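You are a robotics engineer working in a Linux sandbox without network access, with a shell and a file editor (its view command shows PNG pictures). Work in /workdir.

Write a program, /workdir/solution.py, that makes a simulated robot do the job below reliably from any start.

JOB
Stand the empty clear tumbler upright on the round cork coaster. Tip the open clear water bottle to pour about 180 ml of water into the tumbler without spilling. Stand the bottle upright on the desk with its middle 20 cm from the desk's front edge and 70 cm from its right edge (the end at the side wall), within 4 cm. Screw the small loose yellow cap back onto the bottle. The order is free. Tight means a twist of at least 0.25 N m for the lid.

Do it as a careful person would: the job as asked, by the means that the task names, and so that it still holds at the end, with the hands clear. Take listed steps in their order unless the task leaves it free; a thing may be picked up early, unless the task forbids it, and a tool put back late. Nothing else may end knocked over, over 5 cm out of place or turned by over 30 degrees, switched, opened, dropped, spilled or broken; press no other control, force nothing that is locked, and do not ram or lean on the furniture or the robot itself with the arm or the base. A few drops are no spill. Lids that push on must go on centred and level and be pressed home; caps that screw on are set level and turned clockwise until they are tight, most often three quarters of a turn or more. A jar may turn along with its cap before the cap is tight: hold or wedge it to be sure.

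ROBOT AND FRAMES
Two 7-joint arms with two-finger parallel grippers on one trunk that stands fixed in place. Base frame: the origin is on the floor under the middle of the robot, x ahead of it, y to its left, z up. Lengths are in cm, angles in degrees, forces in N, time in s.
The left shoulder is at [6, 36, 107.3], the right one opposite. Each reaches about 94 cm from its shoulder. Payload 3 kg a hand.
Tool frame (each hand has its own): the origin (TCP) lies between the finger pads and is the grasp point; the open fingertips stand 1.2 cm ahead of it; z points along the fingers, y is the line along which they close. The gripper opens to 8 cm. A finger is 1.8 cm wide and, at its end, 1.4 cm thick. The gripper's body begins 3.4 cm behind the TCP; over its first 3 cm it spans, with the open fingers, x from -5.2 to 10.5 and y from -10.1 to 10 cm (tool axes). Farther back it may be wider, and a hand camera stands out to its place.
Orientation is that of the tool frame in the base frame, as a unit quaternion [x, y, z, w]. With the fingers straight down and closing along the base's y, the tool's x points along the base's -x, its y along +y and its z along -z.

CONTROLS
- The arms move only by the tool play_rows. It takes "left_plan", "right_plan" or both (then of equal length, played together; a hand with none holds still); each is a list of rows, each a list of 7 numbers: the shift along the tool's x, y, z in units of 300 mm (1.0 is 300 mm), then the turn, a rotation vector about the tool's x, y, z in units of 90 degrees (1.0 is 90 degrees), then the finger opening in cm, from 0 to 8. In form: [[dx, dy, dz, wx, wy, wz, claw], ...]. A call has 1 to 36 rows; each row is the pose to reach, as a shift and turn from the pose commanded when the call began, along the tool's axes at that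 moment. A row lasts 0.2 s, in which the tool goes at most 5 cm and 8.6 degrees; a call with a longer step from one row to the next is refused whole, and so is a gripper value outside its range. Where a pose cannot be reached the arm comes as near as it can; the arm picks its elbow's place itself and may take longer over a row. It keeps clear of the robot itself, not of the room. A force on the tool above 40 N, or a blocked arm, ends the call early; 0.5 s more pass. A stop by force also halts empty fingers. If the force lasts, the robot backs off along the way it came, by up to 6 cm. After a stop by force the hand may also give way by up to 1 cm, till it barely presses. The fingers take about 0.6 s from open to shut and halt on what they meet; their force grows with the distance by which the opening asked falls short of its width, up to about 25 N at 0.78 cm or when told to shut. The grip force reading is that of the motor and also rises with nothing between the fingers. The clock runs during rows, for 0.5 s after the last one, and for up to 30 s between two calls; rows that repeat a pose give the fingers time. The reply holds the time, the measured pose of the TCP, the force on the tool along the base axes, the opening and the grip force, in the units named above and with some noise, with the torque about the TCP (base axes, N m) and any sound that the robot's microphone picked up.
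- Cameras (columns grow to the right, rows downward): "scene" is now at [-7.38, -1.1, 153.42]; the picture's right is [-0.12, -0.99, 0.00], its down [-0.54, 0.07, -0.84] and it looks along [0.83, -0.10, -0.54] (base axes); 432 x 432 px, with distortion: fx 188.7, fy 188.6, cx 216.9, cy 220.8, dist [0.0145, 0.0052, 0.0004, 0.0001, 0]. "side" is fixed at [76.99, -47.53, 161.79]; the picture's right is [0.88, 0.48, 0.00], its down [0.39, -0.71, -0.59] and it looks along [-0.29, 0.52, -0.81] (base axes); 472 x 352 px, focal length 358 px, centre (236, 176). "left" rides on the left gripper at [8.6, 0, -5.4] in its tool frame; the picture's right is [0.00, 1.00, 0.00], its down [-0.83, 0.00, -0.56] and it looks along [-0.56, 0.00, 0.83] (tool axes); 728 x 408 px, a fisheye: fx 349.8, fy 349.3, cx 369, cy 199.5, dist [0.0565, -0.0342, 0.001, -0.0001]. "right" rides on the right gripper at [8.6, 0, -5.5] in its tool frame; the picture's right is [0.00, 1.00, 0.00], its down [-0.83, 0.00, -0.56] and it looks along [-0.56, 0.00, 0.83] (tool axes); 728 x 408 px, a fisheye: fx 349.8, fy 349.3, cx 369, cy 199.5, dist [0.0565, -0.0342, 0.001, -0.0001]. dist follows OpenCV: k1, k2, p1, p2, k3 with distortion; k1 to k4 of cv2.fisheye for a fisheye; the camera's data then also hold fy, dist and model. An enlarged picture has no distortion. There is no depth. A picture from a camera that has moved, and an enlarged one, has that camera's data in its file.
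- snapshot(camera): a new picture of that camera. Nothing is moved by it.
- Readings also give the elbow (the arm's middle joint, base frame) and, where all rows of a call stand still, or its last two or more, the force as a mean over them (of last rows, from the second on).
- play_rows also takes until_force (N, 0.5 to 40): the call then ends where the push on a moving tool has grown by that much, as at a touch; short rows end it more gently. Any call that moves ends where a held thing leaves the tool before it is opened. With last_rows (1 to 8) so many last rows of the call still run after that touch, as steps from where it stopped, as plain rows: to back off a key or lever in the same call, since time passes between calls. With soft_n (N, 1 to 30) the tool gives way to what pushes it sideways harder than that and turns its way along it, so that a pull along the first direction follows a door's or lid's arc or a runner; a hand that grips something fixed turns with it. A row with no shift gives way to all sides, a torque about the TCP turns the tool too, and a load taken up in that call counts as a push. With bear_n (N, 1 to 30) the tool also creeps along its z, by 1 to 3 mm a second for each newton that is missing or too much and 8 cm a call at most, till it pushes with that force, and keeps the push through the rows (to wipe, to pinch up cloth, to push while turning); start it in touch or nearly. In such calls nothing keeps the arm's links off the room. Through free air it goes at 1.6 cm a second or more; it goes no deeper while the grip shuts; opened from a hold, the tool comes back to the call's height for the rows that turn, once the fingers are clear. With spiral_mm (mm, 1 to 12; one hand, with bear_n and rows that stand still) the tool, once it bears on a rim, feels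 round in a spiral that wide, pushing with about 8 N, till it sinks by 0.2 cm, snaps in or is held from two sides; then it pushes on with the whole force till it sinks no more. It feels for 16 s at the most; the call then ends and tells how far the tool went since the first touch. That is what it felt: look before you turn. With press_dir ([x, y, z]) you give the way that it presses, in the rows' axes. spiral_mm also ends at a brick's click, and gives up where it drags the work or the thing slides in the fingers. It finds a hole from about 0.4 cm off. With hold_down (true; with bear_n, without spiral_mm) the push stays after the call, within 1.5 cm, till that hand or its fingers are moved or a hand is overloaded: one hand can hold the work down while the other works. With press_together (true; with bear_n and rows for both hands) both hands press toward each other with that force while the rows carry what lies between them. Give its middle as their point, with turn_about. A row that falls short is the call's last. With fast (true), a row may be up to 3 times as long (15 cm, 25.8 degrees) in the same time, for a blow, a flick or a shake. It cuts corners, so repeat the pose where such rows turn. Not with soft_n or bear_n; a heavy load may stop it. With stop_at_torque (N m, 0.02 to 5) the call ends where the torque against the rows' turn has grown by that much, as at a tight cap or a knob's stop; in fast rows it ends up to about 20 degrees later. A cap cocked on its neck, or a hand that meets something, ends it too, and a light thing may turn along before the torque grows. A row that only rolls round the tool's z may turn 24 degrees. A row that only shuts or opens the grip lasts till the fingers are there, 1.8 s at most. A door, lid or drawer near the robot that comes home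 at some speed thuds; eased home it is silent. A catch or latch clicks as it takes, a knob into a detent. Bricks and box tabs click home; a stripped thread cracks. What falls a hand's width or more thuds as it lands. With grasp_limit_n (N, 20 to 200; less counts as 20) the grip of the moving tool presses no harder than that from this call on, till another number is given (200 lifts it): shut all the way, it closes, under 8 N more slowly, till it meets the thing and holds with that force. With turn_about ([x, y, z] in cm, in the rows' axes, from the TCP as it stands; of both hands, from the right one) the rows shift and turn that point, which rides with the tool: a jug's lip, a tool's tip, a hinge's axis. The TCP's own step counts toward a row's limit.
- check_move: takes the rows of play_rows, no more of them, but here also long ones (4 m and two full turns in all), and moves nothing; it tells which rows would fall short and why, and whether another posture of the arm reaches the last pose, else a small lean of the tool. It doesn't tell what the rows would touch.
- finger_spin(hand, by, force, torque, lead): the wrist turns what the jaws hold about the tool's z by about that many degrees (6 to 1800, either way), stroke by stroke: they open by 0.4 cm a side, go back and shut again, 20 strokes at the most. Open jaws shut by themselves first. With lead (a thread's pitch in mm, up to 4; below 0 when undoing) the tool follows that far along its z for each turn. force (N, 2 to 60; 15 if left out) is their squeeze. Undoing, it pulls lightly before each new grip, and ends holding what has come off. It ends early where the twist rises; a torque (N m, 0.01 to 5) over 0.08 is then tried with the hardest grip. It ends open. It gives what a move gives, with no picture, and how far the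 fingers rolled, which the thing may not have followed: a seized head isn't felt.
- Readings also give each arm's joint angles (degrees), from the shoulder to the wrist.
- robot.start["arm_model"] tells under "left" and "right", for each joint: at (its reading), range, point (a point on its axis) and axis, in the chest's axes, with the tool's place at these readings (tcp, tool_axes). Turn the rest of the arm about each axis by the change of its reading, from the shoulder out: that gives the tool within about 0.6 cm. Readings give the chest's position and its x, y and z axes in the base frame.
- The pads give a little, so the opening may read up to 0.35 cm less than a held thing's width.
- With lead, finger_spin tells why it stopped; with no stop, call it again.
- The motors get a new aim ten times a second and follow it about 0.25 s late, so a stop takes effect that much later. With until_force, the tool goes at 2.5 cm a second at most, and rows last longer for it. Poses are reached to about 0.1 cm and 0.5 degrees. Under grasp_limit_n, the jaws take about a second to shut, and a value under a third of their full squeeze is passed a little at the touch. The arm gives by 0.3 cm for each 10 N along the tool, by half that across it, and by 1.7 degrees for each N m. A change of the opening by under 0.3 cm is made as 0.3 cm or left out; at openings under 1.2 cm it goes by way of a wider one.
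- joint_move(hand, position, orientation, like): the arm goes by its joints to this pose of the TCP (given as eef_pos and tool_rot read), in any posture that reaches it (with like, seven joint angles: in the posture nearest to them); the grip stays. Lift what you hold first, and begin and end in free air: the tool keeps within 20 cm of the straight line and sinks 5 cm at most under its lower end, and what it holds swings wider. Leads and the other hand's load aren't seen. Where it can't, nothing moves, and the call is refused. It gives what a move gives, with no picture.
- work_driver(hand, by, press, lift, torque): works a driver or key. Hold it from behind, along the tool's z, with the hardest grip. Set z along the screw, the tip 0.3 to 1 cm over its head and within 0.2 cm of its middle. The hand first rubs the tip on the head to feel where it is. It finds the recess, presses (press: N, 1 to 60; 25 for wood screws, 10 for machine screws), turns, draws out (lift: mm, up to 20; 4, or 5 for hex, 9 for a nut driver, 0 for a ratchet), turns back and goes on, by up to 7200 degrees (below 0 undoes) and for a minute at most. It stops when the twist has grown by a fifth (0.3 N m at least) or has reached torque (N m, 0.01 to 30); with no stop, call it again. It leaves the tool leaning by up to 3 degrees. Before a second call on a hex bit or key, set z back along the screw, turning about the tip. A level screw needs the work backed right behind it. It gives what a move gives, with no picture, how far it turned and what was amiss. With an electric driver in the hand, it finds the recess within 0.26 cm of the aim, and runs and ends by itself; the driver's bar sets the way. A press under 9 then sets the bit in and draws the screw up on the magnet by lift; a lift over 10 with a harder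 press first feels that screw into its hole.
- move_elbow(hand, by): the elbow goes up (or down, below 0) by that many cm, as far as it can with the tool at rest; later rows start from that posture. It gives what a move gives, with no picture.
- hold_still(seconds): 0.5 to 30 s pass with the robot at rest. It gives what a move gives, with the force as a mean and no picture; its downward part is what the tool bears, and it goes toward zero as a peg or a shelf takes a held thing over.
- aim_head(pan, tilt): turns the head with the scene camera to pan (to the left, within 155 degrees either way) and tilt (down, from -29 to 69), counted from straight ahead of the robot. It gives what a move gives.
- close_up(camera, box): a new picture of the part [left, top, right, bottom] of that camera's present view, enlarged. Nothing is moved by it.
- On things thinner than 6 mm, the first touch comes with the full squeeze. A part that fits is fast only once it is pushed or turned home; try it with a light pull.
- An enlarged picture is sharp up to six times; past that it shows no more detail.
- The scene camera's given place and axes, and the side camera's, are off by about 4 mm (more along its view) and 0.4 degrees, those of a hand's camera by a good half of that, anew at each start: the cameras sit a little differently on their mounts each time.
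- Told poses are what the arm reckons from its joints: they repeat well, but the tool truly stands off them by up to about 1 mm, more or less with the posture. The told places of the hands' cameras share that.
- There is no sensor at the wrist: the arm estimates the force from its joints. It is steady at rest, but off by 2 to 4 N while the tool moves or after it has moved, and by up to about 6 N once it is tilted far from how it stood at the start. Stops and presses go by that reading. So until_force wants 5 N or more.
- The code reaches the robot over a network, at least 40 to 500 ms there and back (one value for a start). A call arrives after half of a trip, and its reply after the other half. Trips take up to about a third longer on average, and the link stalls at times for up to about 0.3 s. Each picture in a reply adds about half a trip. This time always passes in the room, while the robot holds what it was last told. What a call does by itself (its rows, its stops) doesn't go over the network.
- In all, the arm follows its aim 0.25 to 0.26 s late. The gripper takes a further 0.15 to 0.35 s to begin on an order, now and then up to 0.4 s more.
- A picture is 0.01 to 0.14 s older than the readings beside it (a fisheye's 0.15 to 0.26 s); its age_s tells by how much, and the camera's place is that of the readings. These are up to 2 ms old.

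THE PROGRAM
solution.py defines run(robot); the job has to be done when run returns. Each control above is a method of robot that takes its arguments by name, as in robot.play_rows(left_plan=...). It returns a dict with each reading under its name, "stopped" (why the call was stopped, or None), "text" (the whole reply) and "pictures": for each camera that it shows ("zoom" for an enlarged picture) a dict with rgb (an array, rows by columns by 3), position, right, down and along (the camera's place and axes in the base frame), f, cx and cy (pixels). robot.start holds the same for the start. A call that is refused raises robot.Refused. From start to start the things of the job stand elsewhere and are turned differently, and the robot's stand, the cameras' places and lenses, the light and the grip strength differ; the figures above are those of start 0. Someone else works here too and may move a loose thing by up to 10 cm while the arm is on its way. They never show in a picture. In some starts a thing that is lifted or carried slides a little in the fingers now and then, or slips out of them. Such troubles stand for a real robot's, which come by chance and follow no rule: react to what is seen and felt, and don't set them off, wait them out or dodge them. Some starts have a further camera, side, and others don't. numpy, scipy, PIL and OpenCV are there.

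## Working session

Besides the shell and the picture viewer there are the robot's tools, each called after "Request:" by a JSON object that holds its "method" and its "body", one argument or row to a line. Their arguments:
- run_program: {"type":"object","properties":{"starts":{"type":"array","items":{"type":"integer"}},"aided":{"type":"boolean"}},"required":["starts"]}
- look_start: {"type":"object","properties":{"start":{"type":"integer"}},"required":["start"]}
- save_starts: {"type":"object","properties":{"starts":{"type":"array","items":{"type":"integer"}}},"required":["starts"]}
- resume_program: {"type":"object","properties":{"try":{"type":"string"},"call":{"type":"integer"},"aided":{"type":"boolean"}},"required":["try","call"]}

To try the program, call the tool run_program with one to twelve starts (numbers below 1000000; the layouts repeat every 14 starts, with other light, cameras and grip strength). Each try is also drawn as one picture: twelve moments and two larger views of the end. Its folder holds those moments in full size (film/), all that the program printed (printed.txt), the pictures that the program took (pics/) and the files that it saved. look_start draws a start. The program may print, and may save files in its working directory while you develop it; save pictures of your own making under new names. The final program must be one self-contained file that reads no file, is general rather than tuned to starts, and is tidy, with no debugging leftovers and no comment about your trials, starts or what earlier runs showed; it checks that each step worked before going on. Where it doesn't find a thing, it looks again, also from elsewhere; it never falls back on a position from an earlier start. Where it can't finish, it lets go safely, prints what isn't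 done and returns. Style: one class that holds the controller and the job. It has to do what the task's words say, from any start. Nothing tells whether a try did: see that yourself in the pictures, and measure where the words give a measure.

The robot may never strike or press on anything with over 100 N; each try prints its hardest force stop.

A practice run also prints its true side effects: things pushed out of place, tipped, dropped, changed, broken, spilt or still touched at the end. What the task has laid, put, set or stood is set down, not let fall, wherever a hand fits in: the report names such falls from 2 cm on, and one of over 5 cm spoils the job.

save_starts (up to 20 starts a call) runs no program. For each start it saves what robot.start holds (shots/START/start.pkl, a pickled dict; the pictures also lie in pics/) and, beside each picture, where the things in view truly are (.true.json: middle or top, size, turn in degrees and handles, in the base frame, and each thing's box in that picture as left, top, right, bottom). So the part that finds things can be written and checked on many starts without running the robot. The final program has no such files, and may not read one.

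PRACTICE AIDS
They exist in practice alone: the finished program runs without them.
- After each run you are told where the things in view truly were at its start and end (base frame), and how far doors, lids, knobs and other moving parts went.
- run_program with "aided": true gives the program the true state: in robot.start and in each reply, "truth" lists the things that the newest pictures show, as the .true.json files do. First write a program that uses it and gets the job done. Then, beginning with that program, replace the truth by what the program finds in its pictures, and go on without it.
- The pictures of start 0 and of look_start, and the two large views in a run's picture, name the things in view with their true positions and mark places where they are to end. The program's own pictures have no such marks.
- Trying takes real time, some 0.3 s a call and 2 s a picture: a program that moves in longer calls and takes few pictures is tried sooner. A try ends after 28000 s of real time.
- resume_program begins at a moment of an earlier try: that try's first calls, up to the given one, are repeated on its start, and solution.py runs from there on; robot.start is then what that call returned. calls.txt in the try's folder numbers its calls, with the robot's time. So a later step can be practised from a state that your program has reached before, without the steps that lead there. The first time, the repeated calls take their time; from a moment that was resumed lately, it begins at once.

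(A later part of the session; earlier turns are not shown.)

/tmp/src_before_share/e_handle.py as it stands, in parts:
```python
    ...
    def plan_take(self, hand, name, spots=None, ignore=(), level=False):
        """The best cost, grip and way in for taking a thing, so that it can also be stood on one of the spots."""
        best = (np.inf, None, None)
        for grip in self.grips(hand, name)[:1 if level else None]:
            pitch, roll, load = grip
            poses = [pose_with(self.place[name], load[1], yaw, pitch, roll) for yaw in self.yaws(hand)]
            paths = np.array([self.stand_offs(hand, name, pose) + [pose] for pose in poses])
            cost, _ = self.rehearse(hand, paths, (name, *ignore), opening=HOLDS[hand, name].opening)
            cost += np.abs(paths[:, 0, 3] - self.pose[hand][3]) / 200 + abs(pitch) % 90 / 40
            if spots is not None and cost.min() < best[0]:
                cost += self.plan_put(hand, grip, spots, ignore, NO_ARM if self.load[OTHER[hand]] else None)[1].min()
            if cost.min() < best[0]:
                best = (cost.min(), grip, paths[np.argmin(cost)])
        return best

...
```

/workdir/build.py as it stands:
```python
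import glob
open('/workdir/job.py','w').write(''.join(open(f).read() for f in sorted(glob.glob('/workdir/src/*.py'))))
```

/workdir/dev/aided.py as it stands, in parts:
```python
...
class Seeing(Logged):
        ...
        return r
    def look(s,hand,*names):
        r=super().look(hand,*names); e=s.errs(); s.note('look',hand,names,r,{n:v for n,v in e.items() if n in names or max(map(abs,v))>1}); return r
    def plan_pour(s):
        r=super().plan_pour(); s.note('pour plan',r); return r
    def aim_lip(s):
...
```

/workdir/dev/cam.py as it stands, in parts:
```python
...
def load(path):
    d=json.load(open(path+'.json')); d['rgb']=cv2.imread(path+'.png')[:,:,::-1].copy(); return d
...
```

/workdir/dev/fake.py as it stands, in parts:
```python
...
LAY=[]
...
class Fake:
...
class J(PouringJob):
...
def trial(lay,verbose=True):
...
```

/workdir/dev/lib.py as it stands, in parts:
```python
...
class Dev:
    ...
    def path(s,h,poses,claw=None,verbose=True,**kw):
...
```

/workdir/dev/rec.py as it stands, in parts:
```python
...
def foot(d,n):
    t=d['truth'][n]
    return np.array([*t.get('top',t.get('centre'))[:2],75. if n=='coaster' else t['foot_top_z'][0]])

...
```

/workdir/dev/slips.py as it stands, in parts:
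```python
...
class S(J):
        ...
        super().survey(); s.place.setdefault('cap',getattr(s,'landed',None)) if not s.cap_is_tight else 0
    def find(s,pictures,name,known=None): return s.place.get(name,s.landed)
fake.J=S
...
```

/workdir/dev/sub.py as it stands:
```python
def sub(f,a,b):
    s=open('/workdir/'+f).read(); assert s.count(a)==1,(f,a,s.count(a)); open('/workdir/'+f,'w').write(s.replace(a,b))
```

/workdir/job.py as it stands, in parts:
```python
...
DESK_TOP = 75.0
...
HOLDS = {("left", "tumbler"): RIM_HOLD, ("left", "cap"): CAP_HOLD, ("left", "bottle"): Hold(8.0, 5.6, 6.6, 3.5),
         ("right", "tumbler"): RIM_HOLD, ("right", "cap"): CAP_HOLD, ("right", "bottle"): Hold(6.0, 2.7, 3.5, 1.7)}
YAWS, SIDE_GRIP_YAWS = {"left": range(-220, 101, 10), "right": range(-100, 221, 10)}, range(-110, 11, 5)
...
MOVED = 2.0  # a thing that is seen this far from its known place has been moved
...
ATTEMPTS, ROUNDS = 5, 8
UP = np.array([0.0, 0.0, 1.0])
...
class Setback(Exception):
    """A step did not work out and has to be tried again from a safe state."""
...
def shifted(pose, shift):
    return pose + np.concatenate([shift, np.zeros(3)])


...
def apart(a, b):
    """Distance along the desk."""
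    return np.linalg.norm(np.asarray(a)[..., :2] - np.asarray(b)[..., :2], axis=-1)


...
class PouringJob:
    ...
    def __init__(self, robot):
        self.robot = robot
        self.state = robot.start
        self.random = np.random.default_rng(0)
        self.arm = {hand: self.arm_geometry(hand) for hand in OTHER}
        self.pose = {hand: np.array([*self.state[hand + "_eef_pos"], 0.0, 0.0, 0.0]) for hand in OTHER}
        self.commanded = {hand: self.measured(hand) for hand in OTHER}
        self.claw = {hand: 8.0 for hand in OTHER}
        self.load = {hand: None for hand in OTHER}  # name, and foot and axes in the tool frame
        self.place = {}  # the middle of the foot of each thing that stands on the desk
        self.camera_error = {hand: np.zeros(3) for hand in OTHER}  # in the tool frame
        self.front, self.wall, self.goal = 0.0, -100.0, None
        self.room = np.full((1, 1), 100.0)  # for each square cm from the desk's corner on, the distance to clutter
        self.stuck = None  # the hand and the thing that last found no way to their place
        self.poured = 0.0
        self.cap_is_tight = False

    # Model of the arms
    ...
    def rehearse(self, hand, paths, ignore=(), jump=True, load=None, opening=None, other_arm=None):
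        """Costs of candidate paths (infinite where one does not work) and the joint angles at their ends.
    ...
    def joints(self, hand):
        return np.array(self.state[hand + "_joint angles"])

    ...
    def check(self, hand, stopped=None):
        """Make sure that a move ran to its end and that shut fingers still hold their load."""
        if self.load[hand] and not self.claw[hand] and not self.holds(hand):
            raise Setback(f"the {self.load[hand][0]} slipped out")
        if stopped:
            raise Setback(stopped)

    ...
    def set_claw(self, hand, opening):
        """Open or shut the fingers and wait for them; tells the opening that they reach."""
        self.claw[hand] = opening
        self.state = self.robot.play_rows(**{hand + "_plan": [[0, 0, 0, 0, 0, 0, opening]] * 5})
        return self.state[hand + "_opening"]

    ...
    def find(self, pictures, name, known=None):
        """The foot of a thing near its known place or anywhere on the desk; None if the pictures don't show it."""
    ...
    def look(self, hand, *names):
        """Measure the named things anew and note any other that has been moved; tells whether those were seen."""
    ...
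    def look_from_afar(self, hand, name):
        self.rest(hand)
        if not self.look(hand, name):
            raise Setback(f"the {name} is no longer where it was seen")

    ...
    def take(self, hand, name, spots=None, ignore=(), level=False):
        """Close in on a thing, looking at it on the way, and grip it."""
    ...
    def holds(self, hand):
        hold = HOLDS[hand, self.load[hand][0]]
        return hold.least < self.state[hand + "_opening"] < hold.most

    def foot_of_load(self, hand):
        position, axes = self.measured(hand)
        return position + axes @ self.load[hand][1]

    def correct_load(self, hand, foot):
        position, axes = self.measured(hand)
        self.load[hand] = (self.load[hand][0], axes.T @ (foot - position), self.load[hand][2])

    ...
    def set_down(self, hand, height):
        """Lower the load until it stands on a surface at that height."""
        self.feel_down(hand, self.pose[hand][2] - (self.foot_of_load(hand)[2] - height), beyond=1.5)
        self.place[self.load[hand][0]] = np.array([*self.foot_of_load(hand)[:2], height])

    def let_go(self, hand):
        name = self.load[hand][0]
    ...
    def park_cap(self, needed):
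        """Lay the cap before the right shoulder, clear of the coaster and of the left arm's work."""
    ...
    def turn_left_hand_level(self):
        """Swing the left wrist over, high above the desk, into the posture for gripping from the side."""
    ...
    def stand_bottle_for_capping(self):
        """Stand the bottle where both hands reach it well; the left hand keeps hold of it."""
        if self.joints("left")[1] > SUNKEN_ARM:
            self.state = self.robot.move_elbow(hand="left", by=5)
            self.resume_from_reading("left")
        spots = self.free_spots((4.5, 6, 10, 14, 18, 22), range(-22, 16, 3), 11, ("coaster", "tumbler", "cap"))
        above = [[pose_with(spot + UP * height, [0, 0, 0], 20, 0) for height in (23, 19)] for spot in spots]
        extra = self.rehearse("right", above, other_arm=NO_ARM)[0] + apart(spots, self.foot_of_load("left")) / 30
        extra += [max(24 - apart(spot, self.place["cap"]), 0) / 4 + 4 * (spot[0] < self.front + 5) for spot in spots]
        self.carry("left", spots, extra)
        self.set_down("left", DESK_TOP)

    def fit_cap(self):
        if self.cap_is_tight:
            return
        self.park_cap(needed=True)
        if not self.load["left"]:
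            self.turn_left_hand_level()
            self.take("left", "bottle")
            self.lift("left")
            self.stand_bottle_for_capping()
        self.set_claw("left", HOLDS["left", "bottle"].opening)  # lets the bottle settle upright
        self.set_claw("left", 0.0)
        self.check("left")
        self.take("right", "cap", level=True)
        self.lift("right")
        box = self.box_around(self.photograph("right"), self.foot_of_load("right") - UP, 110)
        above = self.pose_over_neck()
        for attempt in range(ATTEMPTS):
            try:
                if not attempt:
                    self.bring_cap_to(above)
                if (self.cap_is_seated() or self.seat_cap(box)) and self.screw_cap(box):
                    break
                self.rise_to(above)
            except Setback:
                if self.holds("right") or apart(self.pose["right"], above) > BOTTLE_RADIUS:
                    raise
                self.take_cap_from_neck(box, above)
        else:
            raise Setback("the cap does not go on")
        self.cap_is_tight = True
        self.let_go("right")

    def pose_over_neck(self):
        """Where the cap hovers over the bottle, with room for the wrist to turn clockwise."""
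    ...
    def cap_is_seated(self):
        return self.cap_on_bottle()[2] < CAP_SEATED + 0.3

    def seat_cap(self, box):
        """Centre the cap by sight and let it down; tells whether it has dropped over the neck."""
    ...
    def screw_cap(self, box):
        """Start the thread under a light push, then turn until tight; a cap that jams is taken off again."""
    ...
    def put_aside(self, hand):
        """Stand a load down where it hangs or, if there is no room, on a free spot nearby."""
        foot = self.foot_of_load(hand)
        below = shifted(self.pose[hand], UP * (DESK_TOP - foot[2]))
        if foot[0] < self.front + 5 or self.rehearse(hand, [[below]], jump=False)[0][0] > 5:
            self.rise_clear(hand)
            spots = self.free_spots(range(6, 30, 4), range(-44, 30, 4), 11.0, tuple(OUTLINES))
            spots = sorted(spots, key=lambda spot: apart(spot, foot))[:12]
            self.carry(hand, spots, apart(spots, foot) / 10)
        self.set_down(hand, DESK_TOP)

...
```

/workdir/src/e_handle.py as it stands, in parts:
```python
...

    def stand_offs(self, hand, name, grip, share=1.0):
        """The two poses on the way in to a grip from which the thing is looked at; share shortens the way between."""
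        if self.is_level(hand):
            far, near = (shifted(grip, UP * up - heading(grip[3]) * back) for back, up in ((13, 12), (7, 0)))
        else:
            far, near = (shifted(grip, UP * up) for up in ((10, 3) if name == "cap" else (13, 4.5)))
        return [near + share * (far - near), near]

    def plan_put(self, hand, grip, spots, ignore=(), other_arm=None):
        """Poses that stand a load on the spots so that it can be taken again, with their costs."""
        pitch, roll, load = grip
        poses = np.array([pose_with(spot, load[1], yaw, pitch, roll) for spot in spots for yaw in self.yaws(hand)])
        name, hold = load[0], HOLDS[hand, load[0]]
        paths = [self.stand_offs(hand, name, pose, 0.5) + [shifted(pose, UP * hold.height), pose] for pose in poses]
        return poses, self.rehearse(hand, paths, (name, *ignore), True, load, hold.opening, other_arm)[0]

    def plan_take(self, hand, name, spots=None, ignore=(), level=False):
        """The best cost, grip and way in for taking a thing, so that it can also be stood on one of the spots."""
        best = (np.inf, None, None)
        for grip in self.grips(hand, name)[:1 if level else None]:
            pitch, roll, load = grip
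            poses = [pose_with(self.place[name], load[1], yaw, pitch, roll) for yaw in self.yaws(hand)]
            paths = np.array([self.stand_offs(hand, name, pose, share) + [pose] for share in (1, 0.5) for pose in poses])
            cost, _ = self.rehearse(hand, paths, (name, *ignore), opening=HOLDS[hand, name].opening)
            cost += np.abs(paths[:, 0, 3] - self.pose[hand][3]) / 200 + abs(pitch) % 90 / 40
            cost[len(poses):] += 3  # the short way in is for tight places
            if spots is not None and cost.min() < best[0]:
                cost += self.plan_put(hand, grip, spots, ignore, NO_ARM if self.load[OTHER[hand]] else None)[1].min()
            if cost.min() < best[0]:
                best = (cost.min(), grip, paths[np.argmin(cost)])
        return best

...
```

```bash
cd /workdir; python - <<'E'
a=open('/tmp/slips_old.txt').read().split('\n'); b=open('/tmp/slips.txt').read().split('\n')
for x,y in list(zip(a,b))[:14]:
    x1,y1=x.split('|')[1].split('SLIP')[0],y.split('|')[1].split('SLIP')[0]
    if x1!=y1: print(x.split()[0],x1,'\n ',y1)
E
cat > /tmp/a.py <<'E'
import sys; sys.path.insert(0,'/workdir/dev')
import slips, fake
from fake import *
class D(slips.S):
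    def carry(s,hand,spots,extra=0.,ignore=()):
        if hand=='left' and s.poured:
            poses,cost=s.plan_put(hand,(90,180,s.load[hand]),spots); c=cost.reshape(len(spots),-1)
            old=s.rehearse(hand,[[s.stand_offs(hand,'bottle',p)[1],shifted(p,UP*3.5),p] for p in poses],('bottle',),True,s.load[hand],8.)[0].reshape(len(spots),-1)
            for sp,a,b,e in zip(spots,c,old,extra):
                if np.isfinite(b.min()): print(sp[:2],'extra %.1f'%e,'new %.1f'%a.min(),SIDE_GRIP_YAWS[a.argmin()],'old %.1f'%b.min(),SIDE_GRIP_YAWS[b.argmin()],file=sys.stderr)
            raise SystemExit
        return super().carry(hand,spots,extra,ignore)
fake.J=D; slips.S.seed=1
trial(LAY[1])
E
python /tmp/a.py
```

```text
1  r:cap[10.  0.] put[ 72. -36.]y20 r:tumbler[20.  0.] put[63.7 13.7]y20 l:bottle[-75.  90.] pour(-50, 1) view60,12 put[64. -7.]y-30 r:cap[10.  0.]  
   r:cap[10.  0.] put[ 72. -36.]y20 r:tumbler[20.  0.] put[63.7 13.7]y-20 l:bottle[-75.  90.] pour(-50, 1) view60,12 elbow put[ 64. -22.]y-50 r:cap[120.  12.] put[ 72. -42.]y120 l:bottle[-50.  90.] elbow put[ 64. -22.]y-70 r:cap[180.   0.] 
4  r:cap[20.  0.] put[ 72. -36.]y20 r:tumbler[20.  0.] put[79.5  0.4]y80 l:bottle[-45.  90.] pour(-35, 1) view50,12 elbow put[68. 11.]y-45 r:cap[10.  0.]  
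   r:cap[20.  0.] put[ 72. -36.]y20 r:tumbler[20.  0.] put[79.5  0.4]y90 l:bottle[-45.  90.] pour(-35, 1) view50,12 elbow put[68. 11.]y-45 r:cap[10.  0.] 
10  r:cap[70.  0.] put[ 67. -36.]y70 r:tumbler[70. 10.] put[61.  18.7]y0 l:bottle[-100.   90.] pour(-45, 1) view60,12 elbow put[59. -1.]y-35 r:cap[10.  0.]  
   r:cap[70.  0.] put[ 67. -36.]y70 r:tumbler[70. 20.] put[61.  18.7]y10 l:bottle[-100.   90.] pour(-45, 1) view60,12 elbow put[59. -1.]y-35 r:cap[10.  0.] [ 62.5 -22. ] extra 7.4 new 2.4 -50 old 2.4 -75
[ 62.5 -19. ] extra 6.6 new 3.1 -50 old 2.9 -50
[ 62.5 -16. ] extra 5.9 new 4.0 -45 old 3.8 -45
[ 62.5 -13. ] extra 5.3 new 4.6 -40 old 4.3 -40
[ 62.5 -10. ] extra 5.2 new 4.7 -40 old 4.6 -40
[62.5 -7. ] extra 5.1 new 4.2 -40 old 2.8 -35
[62.5 -4. ] extra 5.0 new 4.2 -35 old 4.0 -35
[ 64. -22.] extra 3.6 new 2.3 -50 old 2.1 -50
[ 64. -19.] extra 2.8 new 3.4 -45 old 3.7 -45
[64. -7.] extra 1.1 new 4.7 -35 old 4.5 -35
[ 68. -22.] extra 3.9 new 3.8 -45 old 3.3 -45
[ 68. -19.] extra 3.1 new inf -110 old 5.2 -40
[ 72. -22.] extra 4.0 new inf -110 old 4.6 -40
[76. 14.] extra inf new 6.1 -95 old 5.4 -95
[80.  2.] extra inf new 4.6 -85 old 4.4 -85
[80.  5.] extra inf new 3.8 -85 old 3.8 -85
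[80.  8.] extra inf new 4.3 -90 old 3.4 -80
[80. 11.] extra inf new 5.3 -75 old 4.0 -85
[80. 14.] extra inf new 4.2 -65 old 4.2 -65
```

```bash
cd /workdir; cat > /tmp/e.py <<'E'
import sys; sys.path.insert(0,'/workdir/dev')
from sub import sub
sub('src/e_handle.py','''            paths = np.array([self.stand_offs(hand, name, pose, share) + [pose] for share in (1, 0.5) for pose in poses])
''','''            paths = np.array([self.stand_offs(hand, name, pose, part) + [pose] for part in (1, 0.5) for pose in poses])
''')
sub('src/e_handle.py','grip, share=1.0):','grip, part=1.0):')
sub('src/e_handle.py','share shortens the way','part shortens the way')
sub('src/e_handle.py','near + share * (far','near + part * (far')
sub('src/f_job.py','self.place["cap"]), 0) / 4','self.place["cap"]), 0) / 2')
E
python /tmp/e.py; python build.py; awk 'length>120' job.py; time python dev/slips.py 0 30;  python - <<'E'
a=open('/tmp/slips_old.txt').read().split('\n'); b=open('/tmp/slips.txt').read().split('\n')
for x,y in list(zip(a,b))[:14]:
    x1,y1=x.split('|')[1].split('SLIP')[0],y.split('|')[1].split('SLIP')[0]
    if x1!=y1: print(x.split()[0],x1,'\n ',y)
E
```

```text
1 FAIL the cap slipped out; the left hand can't get at the bottle cpu10 sim186 n91 | r:cap[10.  0.] put[ 72. -36.]y20 r:tumbler[20.  0.] put[63.7 13.7]y-20 l:bottle[-75.  90.] pour(-50, 1) view60,12 elbow put[64. -7.]y-35 r:cap[10.  0.] SLIP[ 71.9 -28.9]
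15 FAIL the cap slipped out; the left hand can't get at the bottle cpu9 sim186 n91 | r:cap[10.  0.] put[ 72. -36.]y20 r:tumbler[20.  0.] put[63.7 13.7]y-20 l:bottle[-75.  90.] pour(-50, 1) view60,12 elbow put[64. -7.]y-35 r:cap[10.  0.] SLIP[ 71.2 -30.1]
18 FAIL there is no way to carry the tumbler to its place; the left hand can't get at the tumbler cpu39 sim286 n137 | r:cap[20.  0.] put[ 72. -36.]y20 l:tumbler[-20.  25.] put[64. -4.]y-20 l:tumbler[-20.  25.] put[63.8 -4.5]y-20 l:tumbler[-20.  25.] put[63.7 -4.9]y-20 r:tumbler[10.  0.] put[ 64. -18.]y10 r:tumbler[10.  0.] put[ 64. -18.]y10 r:tumbler[10.  0.] put[ 64. -18.]y10 r:tumbler[10.  0.] put[ 64. -18.]y10 r:tumb
29 FAIL the cap slipped out; the left hand can't get at the bottle cpu10 sim185 n91 | r:cap[20.  0.] put[ 72. -36.]y20 r:tumbler[20.  0.] put[63.7 13.7]y-20 l:bottle[-75.  90.] pour(-50, 1) view60,12 elbow put[64. -7.]y-35 r:cap[10.  0.] SLIP[ 71.9 -35.7]
failed 4 of 30 [1, 15, 18, 29]
1  r:cap[10.  0.] put[ 72. -36.]y20 r:tumbler[20.  0.] put[63.7 13.7]y20 l:bottle[-75.  90.] pour(-50, 1) view60,12 put[64. -7.]y-30 r:cap[10.  0.]  
  1 FAIL the cap slipped out; the left hand can't get at the bottle cpu10 sim186 n91 | r:cap[10.  0.] put[ 72. -36.]y20 r:tumbler[20.  0.] put[63.7 13.7]y-20 l:bottle[-75.  90.] pour(-50, 1) view60,12 elbow put[64. -7.]y-35 r:cap[10.  0.] SLIP[ 71.9 -28.9]
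4  r:cap[20.  0.] put[ 72. -36.]y20 r:tumbler[20.  0.] put[79.5  0.4]y80 l:bottle[-45.  90.] pour(-35, 1) view50,12 elbow put[68. 11.]y-45 r:cap[10.  0.]  
  4 ok after the cap slipped out cpu10 sim265 n129 | r:cap[20.  0.] put[ 72. -36.]y20 r:tumbler[20.  0.] put[79.5  0.4]y90 l:bottle[-45.  90.] pour(-35, 1) view50,12 elbow put[68. 11.]y-45 r:cap[10.  0.] SLIP[69.2 -4.3] r:cap[20. 12.] put[ 72. -36.]y20 l:bottle[-45.  90.] put[68. 11.]y-45 r:cap[20.  0.] capyaw50 r:bottle[-30.  12.] put[78. -9.]y-30
10  r:cap[70.  0.] put[ 67. -36.]y70 r:tumbler[70. 10.] put[61.  18.7]y0 l:bottle[-100.   90.] pour(-45, 1) view60,12 elbow put[59. -1.]y-35 r:cap[10.  0.]  
  10 ok after the cap slipped out cpu11 sim269 n129 | r:cap[70.  0.] put[ 67. -36.]y70 r:tumbler[70. 20.] put[61.  18.7]y10 l:bottle[-100.   90.] pour(-45, 1) view60,12 elbow put[59. -1.]y-35 r:cap[10.  0.] SLIP[ 61.5 -19.9] r:cap[20.  0.] put[ 67. -36.]y20 l:bottle[-35.  90.] elbow put[59. -1.]y-35 r:cap[20.  0.] capyaw20 r:bottle[-40.   0.] put[73. -9.]y-40
real	2m38.031s
user	5m4.339s
sys	0m1.248s
```

```bash
cd /workdir; time timeout 570 python dev/slips.py 1000 1080
```

```text
1003 FAIL the cap slipped out; the left hand can't get at the bottle cpu9 sim178 n85 | r:cap[-60.  12.] put[ 67. -36.]y-60 r:tumbler[-60.   0.] put[59.3 14.4]y-40 l:bottle[-90.  90.] pour(-55, 1) view70,12 elbow put[59. -4.]y-30 r:cap[10.  0.] SLIP[ 66.  -35.9]
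1051 FAIL the cap slipped out; the left hand can't get at the bottle cpu10 sim214 n100 | r:cap[100.   0.] put[ 72. -36.]y100 r:tumbler[100.  10.] put[64.4 21.9]y130 l:bottle[-85.  90.] pour(-40, 1) view50,12 elbow put[64.  2.]y-30 r:cap[10.  0.] SLIP[ 72.6 -17.6] r:cap[10.  0.] put[ 72. -36.]y10
1052 FAIL the cap slipped out; the left hand can't get at the bottle cpu8 sim182 n85 | r:cap[90.  0.] put[ 72. -36.]y90 r:tumbler[90.  0.] put[67.2  4.5]y90 l:bottle[-45.  90.] pour(-45, 1) view60,12 put[ 64. -13.]y-40 r:cap[10.  0.] SLIP[ 70.3 -33.5]
1069 FAIL the left hand can't get at the bottle cpu6 sim92 n48 | r:cap[-10.  12.] put[ 77. -36.]y-10 r:tumbler[-10.  25.] put[83.2  4.5]y40
failed 4 of 80 [1003, 1051, 1052, 1069]
real	6m20.590s
user	12m16.612s
sys	0m2.874s
```

```bash
cd /workdir; cp /tmp/src_before_share/*.py src/; cat > /tmp/e.py <<'E'
import sys; sys.path.insert(0,'/workdir/dev')
from sub import sub
sub('src/e_handle.py','''            paths = np.array([self.stand_offs(hand, name, pose) + [pose] for pose in poses])
''','''            paths = [self.stand_offs(hand, name, pose) + [pose] for pose in poses]
            paths = np.array(paths + [[near, near, pose] for _, near, pose in paths])
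''')
sub('src/e_handle.py','''            cost += np.abs(paths[:, 0, 3] - self.pose[hand][3]) / 200 + abs(pitch) % 90 / 40
''','''            cost += np.abs(paths[:, 0, 3] - self.pose[hand][3]) / 200 + abs(pitch) % 90 / 40
            cost[len(poses):] += 5  # the look from afar is left out only in a tight place
''')
E
python /tmp/e.py; python build.py; awk 'length>120' job.py; time python dev/slips.py k 0 1 2 3 4 5 6 7 8 9 10 11 12 13 15 29 41 1003 1051 1052 1069;  python - <<'E'
a=open('/tmp/slips_old.txt').read().split('\n'); b=open('/tmp/slips.txt').read().split('\n')
for x,y in list(zip(a,b))[:14]:
    x1,y1=x.split('|')[1],y.split('|')[1]
    if x1!=y1: print(x.split()[0],x1,'\n ',y)
E
```

```text
1 FAIL the cap slipped out; there is no way to carry the bottle to its place cpu11 sim171 n81 | r:cap[10.  0.] put[ 72. -36.]y20 r:tumbler[20.  0.] put[63.7 13.7]y20 l:bottle[-75.  90.] pour(-50, 1) view60,12 put[64. -7.]y-30 r:cap[10.  0.] SLIP[ 71.9 -28.9] l:bottle[-30.  90.] elbow
15 FAIL the cap slipped out; there is no way to carry the bottle to its place cpu11 sim171 n81 | r:cap[10.  0.] put[ 72. -36.]y20 r:tumbler[20.  0.] put[63.7 13.7]y20 l:bottle[-75.  90.] pour(-50, 1) view60,12 put[64. -7.]y-30 r:cap[10.  0.] SLIP[ 71.2 -30.1] l:bottle[-30.  90.] elbow
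29 FAIL the cap slipped out; there is no way to carry the bottle to its place cpu12 sim171 n81 | r:cap[20.  0.] put[ 72. -36.]y20 r:tumbler[20.  0.] put[63.7 13.7]y20 l:bottle[-75.  90.] pour(-50, 1) view60,12 put[64. -7.]y-30 r:cap[10.  0.] SLIP[ 71.9 -35.7] l:bottle[-30.  90.] elbow
41 FAIL the right hand can't get at the cap cpu8 sim109 n54 | r:tumbler[10.  0.] put[62.7  0.2]y40 l:bottle[-40.  90.] pour(-65, 1) view50,12 put[75.  2.]y-85
1052 FAIL the cap slipped out; the right hand can't get at the cap; there is no way to carry the bottle to its place cpu15 sim341 n160 | r:cap[90.  0.] put[ 72. -36.]y90 r:tumbler[90.  0.] put[67.2  4.5]y90 l:bottle[-45.  90.] pour(-45, 1) view60,12 put[ 64. -16.]y-40 r:cap[20.  0.] SLIP[ 70.5 -34.3] l:bottle[-40.  90.] put[ 64. -22.]y-70 r:cap[80. 21.] put[ 72. -36.]y80 l:bottle[-45.  90.] elbow put[ 64. -24.]y-70 r:cap[
1069 FAIL the left hand can't get at the bottle cpu6 sim92 n48 | r:cap[-10.  12.] put[ 77. -36.]y-10 r:tumbler[-10.  25.] put[83.2  4.5]y40
failed 6 of 21 [1, 15, 29, 41, 1052, 1069]
1  r:cap[10.  0.] put[ 72. -36.]y20 r:tumbler[20.  0.] put[63.7 13.7]y20 l:bottle[-75.  90.] pour(-50, 1) view60,12 put[64. -7.]y-30 r:cap[10.  0.] SLIP[ 71.9 -28.9] 
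  1 FAIL the cap slipped out; there is no way to carry the bottle to its place cpu11 sim171 n81 | r:cap[10.  0.] put[ 72. -36.]y20 r:tumbler[20.  0.] put[63.7 13.7]y20 l:bottle[-75.  90.] pour(-50, 1) view60,12 put[64. -7.]y-30 r:cap[10.  0.] SLIP[ 71.9 -28.9] l:bottle[-30.  90.] elbow
real	1m44.437s
user	3m20.427s
sys	0m0.938s
```

```bash
cd /workdir; cat > /tmp/a.py <<'E'
import sys; sys.path.insert(0,'/workdir/dev')
import slips, fake
from fake import *
class D(slips.S):
    def say(s,t): print(t,s.pose['left'],s.joints('left'),s.rehearse('left',[[s.pose['left']]],jump=False)[0],file=sys.stderr)
    def lift(s,hand):
        if hand=='left': s.say('taken')
        super().lift(hand)
        if hand=='left': s.say('lifted')
    def set_down(s,hand,h):
        super().set_down(hand,h)
        if hand=='left': s.say('down')
    def rest(s,hand):
        super().rest(hand)
        if hand=='left': s.say('rest')
    def carry(s,hand,spots,extra=0.,ignore=()):
        if hand=='left': s.say('carry')
        return super().carry(hand,spots,extra,ignore)
fake.J=D; slips.S.seed=1
print(trial(LAY[1]))
print(J(Fake()).arm['left']['limits'].T)
E
python /tmp/a.py 2>&1 | head -24
```

```text
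rest [ 58.  30. 120. -15.   0.   0.] [  6.7  -7.1  -0.1 107.7  -0.   79.4  -8.4] [0.]
rest [ 58.  30. 120. -15.   0.   0.] [  6.7  -7.1  -0.1 107.7  -0.   79.4  -8.4] [0.]
rest [ 58.  30. 120. -15.   0.   0.] [  6.7  -7.1  -0.1 107.7  -0.   79.4  -8.4] [0.]
taken [ 80.    9.8  83.  -75.   90.  180. ] [-24.4  79.4  50.4  74.3  61.4  48.   41.9] [2.9]
lifted [ 80.    9.8  86.5 -75.   90.  180. ] [-26.1  75.4  51.8  77.9  62.4  46.7  43. ] [2.3]
carry [ 75.8  24.4  86.5 -50.   90.  180. ] [-51.8  71.2  60.6 103.5  90.3  32.5  11.6] [0.2]
down [ 63.7  -6.8  83.  -30.   90.  180. ] [-25.9  87.4  63.6 109.  156.   58.  -59.2] [inf]
rest [ 66.  34. 116. -45.  90. 180.] [-78.5  88.2 108.9 110.4 133.3 -20.4 -33. ] [1.]
taken [ 63.7  -6.8  83.  -30.   90.  180. ] [-21.9  79.7  59.4 109.7 159.5  61.  -52.5] [2.5]
lifted [ 63.7  -6.8  86.5 -30.   90.  180. ] [-23.8  76.8  62.2 112.3 162.8  59.9 -54.2] [inf]
carry [ 63.4  -7.1  86.9 -30.   90.  180. ] [-19.3  69.1  57.5 112.8 164.   62.1 -47.2] [inf]
carry [ 63.4  -7.1  86.9 -30.   90.  180. ] [-19.3  69.1  57.5 112.8 164.   62.1 -47.2] [inf]
carry [ 63.4  -7.1  86.9 -30.   90.  180. ] [-19.3  69.1  57.5 112.8 164.   62.1 -47.2] [inf]
carry [ 63.4  -7.1  86.9 -30.   90.  180. ] [-19.3  69.1  57.5 112.8 164.   62.1 -47.2] [inf]
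carry [ 63.4  -7.1  86.9 -30.   90.  180. ] [-19.3  69.1  57.5 112.8 164.   62.1 -47.2] [inf]
carry [ 63.4  -7.1  86.9 -30.   90.  180. ] [-19.3  69.1  57.5 112.8 164.   62.1 -47.2] [inf]
carry [ 63.4  -7.1  86.9 -30.   90.  180. ] [-19.3  69.1  57.5 112.8 164.   62.1 -47.2] [inf]
carry [ 63.4  -7.1  86.9 -30.   90.  180. ] [-19.3  69.1  57.5 112.8 164.   62.1 -47.2] [inf]
FAIL the cap slipped out; there is no way to carry the bottle to its place cpu12 sim171 n81 | r:cap[10.  0.] put[ 72. -36.]y20 r:tumbler[20.  0.] put[63.7 13.7]y20 l:bottle[-75.  90.] pour(-50, 1) view60,12 put[64. -7.]y-30 r:cap[10.  0.] SLIP[ 71.9 -28.9] l:bottle[-30.  90.] elbow
[[-164.  -99. -164.   27. -164.  -33. -209.]
 [ 164.   99.  164.  174.  164.  179.  119.]]
```

```bash
cd /workdir; cat > /tmp/e.py <<'E'
import sys; sys.path.insert(0,'/workdir/dev')
from sub import sub
import glob
def where(t): return [f[len('/workdir/'):] for f in glob.glob('/workdir/src/*.py') if t in open(f).read()][0]
def s(a,b): sub(where(a),a,b)
s('''        self.poured = 0.0
''','''        self.poured = 0.0
        self.capping_spot = np.zeros(3)
''')
s('''        self.carry("left", spots, extra)
        self.set_down("left", DESK_TOP)

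    def fit_cap(self):
        if self.cap_is_tight:
            return
        self.park_cap(needed=True)
        if not self.load["left"]:
            self.turn_left_hand_level()
            self.take("left", "bottle")
            self.lift("left")
            self.stand_bottle_for_capping()
        self.set_claw("left", HOLDS["left", "bottle"].opening)  # lets the bottle settle upright
        self.set_claw("left", 0.0)
        self.check("left")
        self.take("right", "cap", level=True)
        self.lift("right")
''','''        self.capping_spot = self.carry("left", spots, extra)
        self.set_down("left", DESK_TOP)

    def steady_bottle(self):
        """Have the left hand hold the standing bottle against the twist."""
        if not self.load["left"]:
            self.turn_left_hand_level()
            self.take("left", "bottle")
            if apart(self.foot_of_load("left"), self.capping_spot) < MOVED:
                self.place["bottle"] = self.spot_under_load("left")
                return
            self.lift("left")
            self.stand_bottle_for_capping()
        self.set_claw("left", HOLDS["left", "bottle"].opening)  # lets the bottle settle upright
        self.set_claw("left", 0.0)
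        self.check("left")

    def fit_cap(self):
        """Close the bottle; the left hand keeps its hold while a cap that has slipped out is fetched again."""
        if self.cap_is_tight:
            return
        self.park_cap(needed=True)
        self.steady_bottle()
        for _ in range(ATTEMPTS):
            self.take("right", "cap", level=True)
            try:
                self.put_cap_on()
                break
            except Setback as setback:
                if self.holds("right"):
                    raise
                print("Setback:", setback)
            self.place["cap"] = self.spot_under_load("right")
            self.let_go("right")
            self.look_from_afar("right", "cap")
        else:
            raise Setback("the cap keeps slipping out")
        self.cap_is_tight = True
        self.let_go("right")

    def put_cap_on(self):
        self.lift("right")
''')
s('''                if (self.cap_is_seated() or self.seat_cap(box)) and self.screw_cap(box):
                    break
''','''                if (self.cap_is_seated() or self.seat_cap(box)) and self.screw_cap(box):
                    return
''')
s('''        else:
            raise Setback("the cap does not go on")
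        self.cap_is_tight = True
        self.let_go("right")
''','''        raise Setback("the cap does not go on")
''')
s('''    def correct_load(self, hand, foot):''','''    def spot_under_load(self, hand, height=DESK_TOP):
        return np.array([*self.foot_of_load(hand)[:2], height])

    def correct_load(self, hand, foot):''')
s('''np.array([*self.foot_of_load(hand)[:2], height])

    def let_go''','''self.spot_under_load(hand, height)

    def let_go''')
s('''        if foot[0] < self.front + 5 or self.rehearse(hand, [[below]], jump=False)[0][0] > 5:
''','''        stuck = self.stuck == (hand, self.load[hand][0])
        if foot[0] < self.front + 4 or (not stuck and self.rehearse(hand, [[below]], jump=False)[0][0] > 5):
''')
E
python /tmp/e.py; python build.py; awk 'length>120' job.py
python - <<'E'
import sys; sys.path.insert(0,'/workdir/dev')
from sub import sub
sub('dev/slips.py',"    def find(s,pictures","    def look(s,hand,*names):\n        if 'cap' in names and getattr(s,'empty',0) and 'cap' in s.place: s.place['cap']=s.landed\n        return True\n    def find(s,pictures")
E
time python dev/slips.py k 0 1 2 3 4 5 6 7 8 9 10 11 12 13 15 29 41 1003 1051 1052; cut -d'|' -f1 /tmp/slips.txt
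```

```text
1 FAIL the cap slipped out; there is no way to carry the bottle to its place cpu11 sim171 n81 | r:cap[10.  0.] put[ 72. -36.]y20 r:tumbler[20.  0.] put[63.7 13.7]y20 l:bottle[-75.  90.] pour(-50, 1) view60,12 put[64. -7.]y-30 r:cap[10.  0.] SLIP[ 71.9 -28.9] l:bottle[-30.  90.] elbow
15 FAIL the cap slipped out; there is no way to carry the bottle to its place cpu13 sim171 n81 | r:cap[10.  0.] put[ 72. -36.]y20 r:tumbler[20.  0.] put[63.7 13.7]y20 l:bottle[-75.  90.] pour(-50, 1) view60,12 put[64. -7.]y-30 r:cap[10.  0.] SLIP[ 71.2 -30.1] l:bottle[-30.  90.] elbow
29 FAIL the cap slipped out; there is no way to carry the bottle to its place cpu13 sim171 n81 | r:cap[20.  0.] put[ 72. -36.]y20 r:tumbler[20.  0.] put[63.7 13.7]y20 l:bottle[-75.  90.] pour(-50, 1) view60,12 put[64. -7.]y-30 r:cap[10.  0.] SLIP[ 71.9 -35.7] l:bottle[-30.  90.] elbow
41 FAIL the right hand can't get at the cap cpu8 sim109 n54 | r:tumbler[10.  0.] put[62.7  0.2]y40 l:bottle[-40.  90.] pour(-65, 1) view50,12 put[75.  2.]y-85
1052 FAIL the cap slipped out; the right hand can't get at the cap; there is no way to carry the bottle to its place cpu16 sim341 n160 | r:cap[90.  0.] put[ 72. -36.]y90 r:tumbler[90.  0.] put[67.2  4.5]y90 l:bottle[-45.  90.] pour(-45, 1) view60,12 put[ 64. -16.]y-40 r:cap[20.  0.] SLIP[ 70.5 -34.3] l:bottle[-40.  90.] put[ 64. -22.]y-70 r:cap[80. 21.] put[ 72. -36.]y80 l:bottle[-45.  90.] elbow put[ 64. -24.]y-70 r:cap[
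failed 5 of 20 [1, 15, 29, 41, 1052]
0 ok after the cap slipped out cpu9 sim265 n130 
1 FAIL the cap slipped out; there is no way to carry the bottle to its place cpu11 sim171 n81 
2 ok after the cap slipped out cpu9 sim242 n114 
3 ok after the cap slipped out cpu8 sim234 n116 
4 ok after the cap slipped out cpu9 sim264 n129 
5 ok after the cap slipped out cpu9 sim264 n128 
6 ok after the cap slipped out cpu8 sim250 n114 
7 ok after the cap slipped out cpu8 sim232 n113 
8 ok after the cap slipped out cpu10 sim245 n114 
9 ok after the cap slipped out cpu10 sim266 n130 
10 ok after the cap slipped out cpu11 sim269 n128 
11 ok after the cap slipped out cpu8 sim276 n130 
12 ok after the cap slipped out cpu8 sim246 n120 
13 ok after the cap slipped out cpu7 sim239 n115 
15 FAIL the cap slipped out; there is no way to carry the bottle to its place cpu13 sim171 n81 
29 FAIL the cap slipped out; there is no way to carry the bottle to its place cpu13 sim171 n81 
41 FAIL the right hand can't get at the cap cpu8 sim109 n54 
1003 ok after the cap slipped out cpu13 sim251 n120 
1051 ok after the cap slipped out cpu14 sim280 n134 
1052 FAIL the cap slipped out; the right hand can't get at the cap; there is no way to carry the bottle to its place cpu16 sim341 n160 Traceback (most recent call last):
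  File "/tmp/e.py", line 10, in <module>
    s('''        self.carry("left", spots, extra)
    ~^^^^^^^^^^^^^^^^^^^^^^^^^^^^^^^^^^^^^^^^^^^^
            self.set_down("left", DESK_TOP)
            ^^^^^^^^^^^^^^^^^^^^^^^^^^^^^^^
    ...<56 lines>...
            self.lift("right")
            ^^^^^^^^^^^^^^^^^^
    ''')
    ^^^^
  File "/tmp/e.py", line 5, in s
    def s(a,b): sub(where(a),a,b)
                    ~~~~~^^^
  File "/tmp/e.py", line 4, in where
    def where(t): return [f[len('/workdir/'):] for f in glob.glob('/workdir/src/*.py') if t in open(f).read()][0]
                         ~~~~~~~~~~~~~~~~~~~~~~~~~~~~~~~~~~~~~~~~~~~~~~~~~~~~~~~~~~~~~~~~~~~~~~~~~~~~~~~~~~~~~^^^
IndexError: list index out of range

real	1m45.327s
user	3m16.209s
sys	0m0.910s
```

```bash
cd /workdir; python - <<'E'
t=open('/tmp/e.py').read()
t=t.replace("""s('''        self.poured = 0.0
''','''        self.poured = 0.0
        self.capping_spot = np.zeros(3)
''')
s('''        self.carry("left", spots, extra)
        self.set_down("left", DESK_TOP)

    def fit_cap""","""s('''        self.carry("left", spots, extra)
''','''        self.capping_spot = self.carry("left", spots, extra)
''')
s('''    def fit_cap""")
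t=t.replace("""''','''        self.capping_spot = self.carry("left", spots, extra)
        self.set_down("left", DESK_TOP)

    def steady_bottle""","""''','''    def steady_bottle""")
open('/tmp/e.py','w').write(t)
E
python /tmp/e.py && python build.py && awk 'length>120' job.py && grep -n "capping_spot" job.py && time python dev/slips.py k 0 1 2 3 4 5 6 7 8 9 10 11 12 13 15 29 41 1003 1051 1052; cut -d'|' -f1 /tmp/slips.txt
```

```text
322:        self.capping_spot = np.zeros(3)
1082:        self.capping_spot = self.carry("left", spots, extra)
1090:            if apart(self.foot_of_load("left"), self.capping_spot) < MOVED:
41 FAIL the right hand can't get at the cap cpu9 sim109 n54 | r:tumbler[10.  0.] put[62.7  0.2]y40 l:bottle[-40.  90.] pour(-65, 1) view50,12 put[75.  2.]y-85
failed 1 of 20 [41]
0 ok after the cap slipped out cpu8 sim213 n104 
1 ok after the cap slipped out cpu11 sim211 n101 
2 ok after the cap slipped out cpu8 sim209 n97 
3 ok after the cap slipped out cpu7 sim200 n99 
4 ok after the cap slipped out cpu8 sim205 n100 
5 ok after the cap slipped out cpu8 sim207 n100 
6 ok after the cap slipped out cpu7 sim216 n97 
7 ok after the cap slipped out cpu8 sim199 n96 
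8 ok after the cap slipped out cpu9 sim212 n98 
9 ok after the cap slipped out cpu9 sim211 n102 
10 ok after the cap slipped out cpu11 sim211 n99 
11 ok after the cap slipped out cpu8 sim230 n107 
12 ok after the cap slipped out cpu9 sim213 n103 
13 ok after the cap slipped out cpu7 sim206 n98 
15 ok after the cap slipped out cpu11 sim212 n101 
29 ok after the cap slipped out cpu11 sim212 n101 
41 FAIL the right hand can't get at the cap cpu9 sim109 n54 
1003 ok after the cap slipped out cpu12 sim215 n102 
1051 ok after the cap slipped out cpu11 sim218 n103 
1052 ok after the cap slipped out cpu9 sim216 n100 
real	1m32.036s
user	2m53.910s
sys	0m0.705s
```

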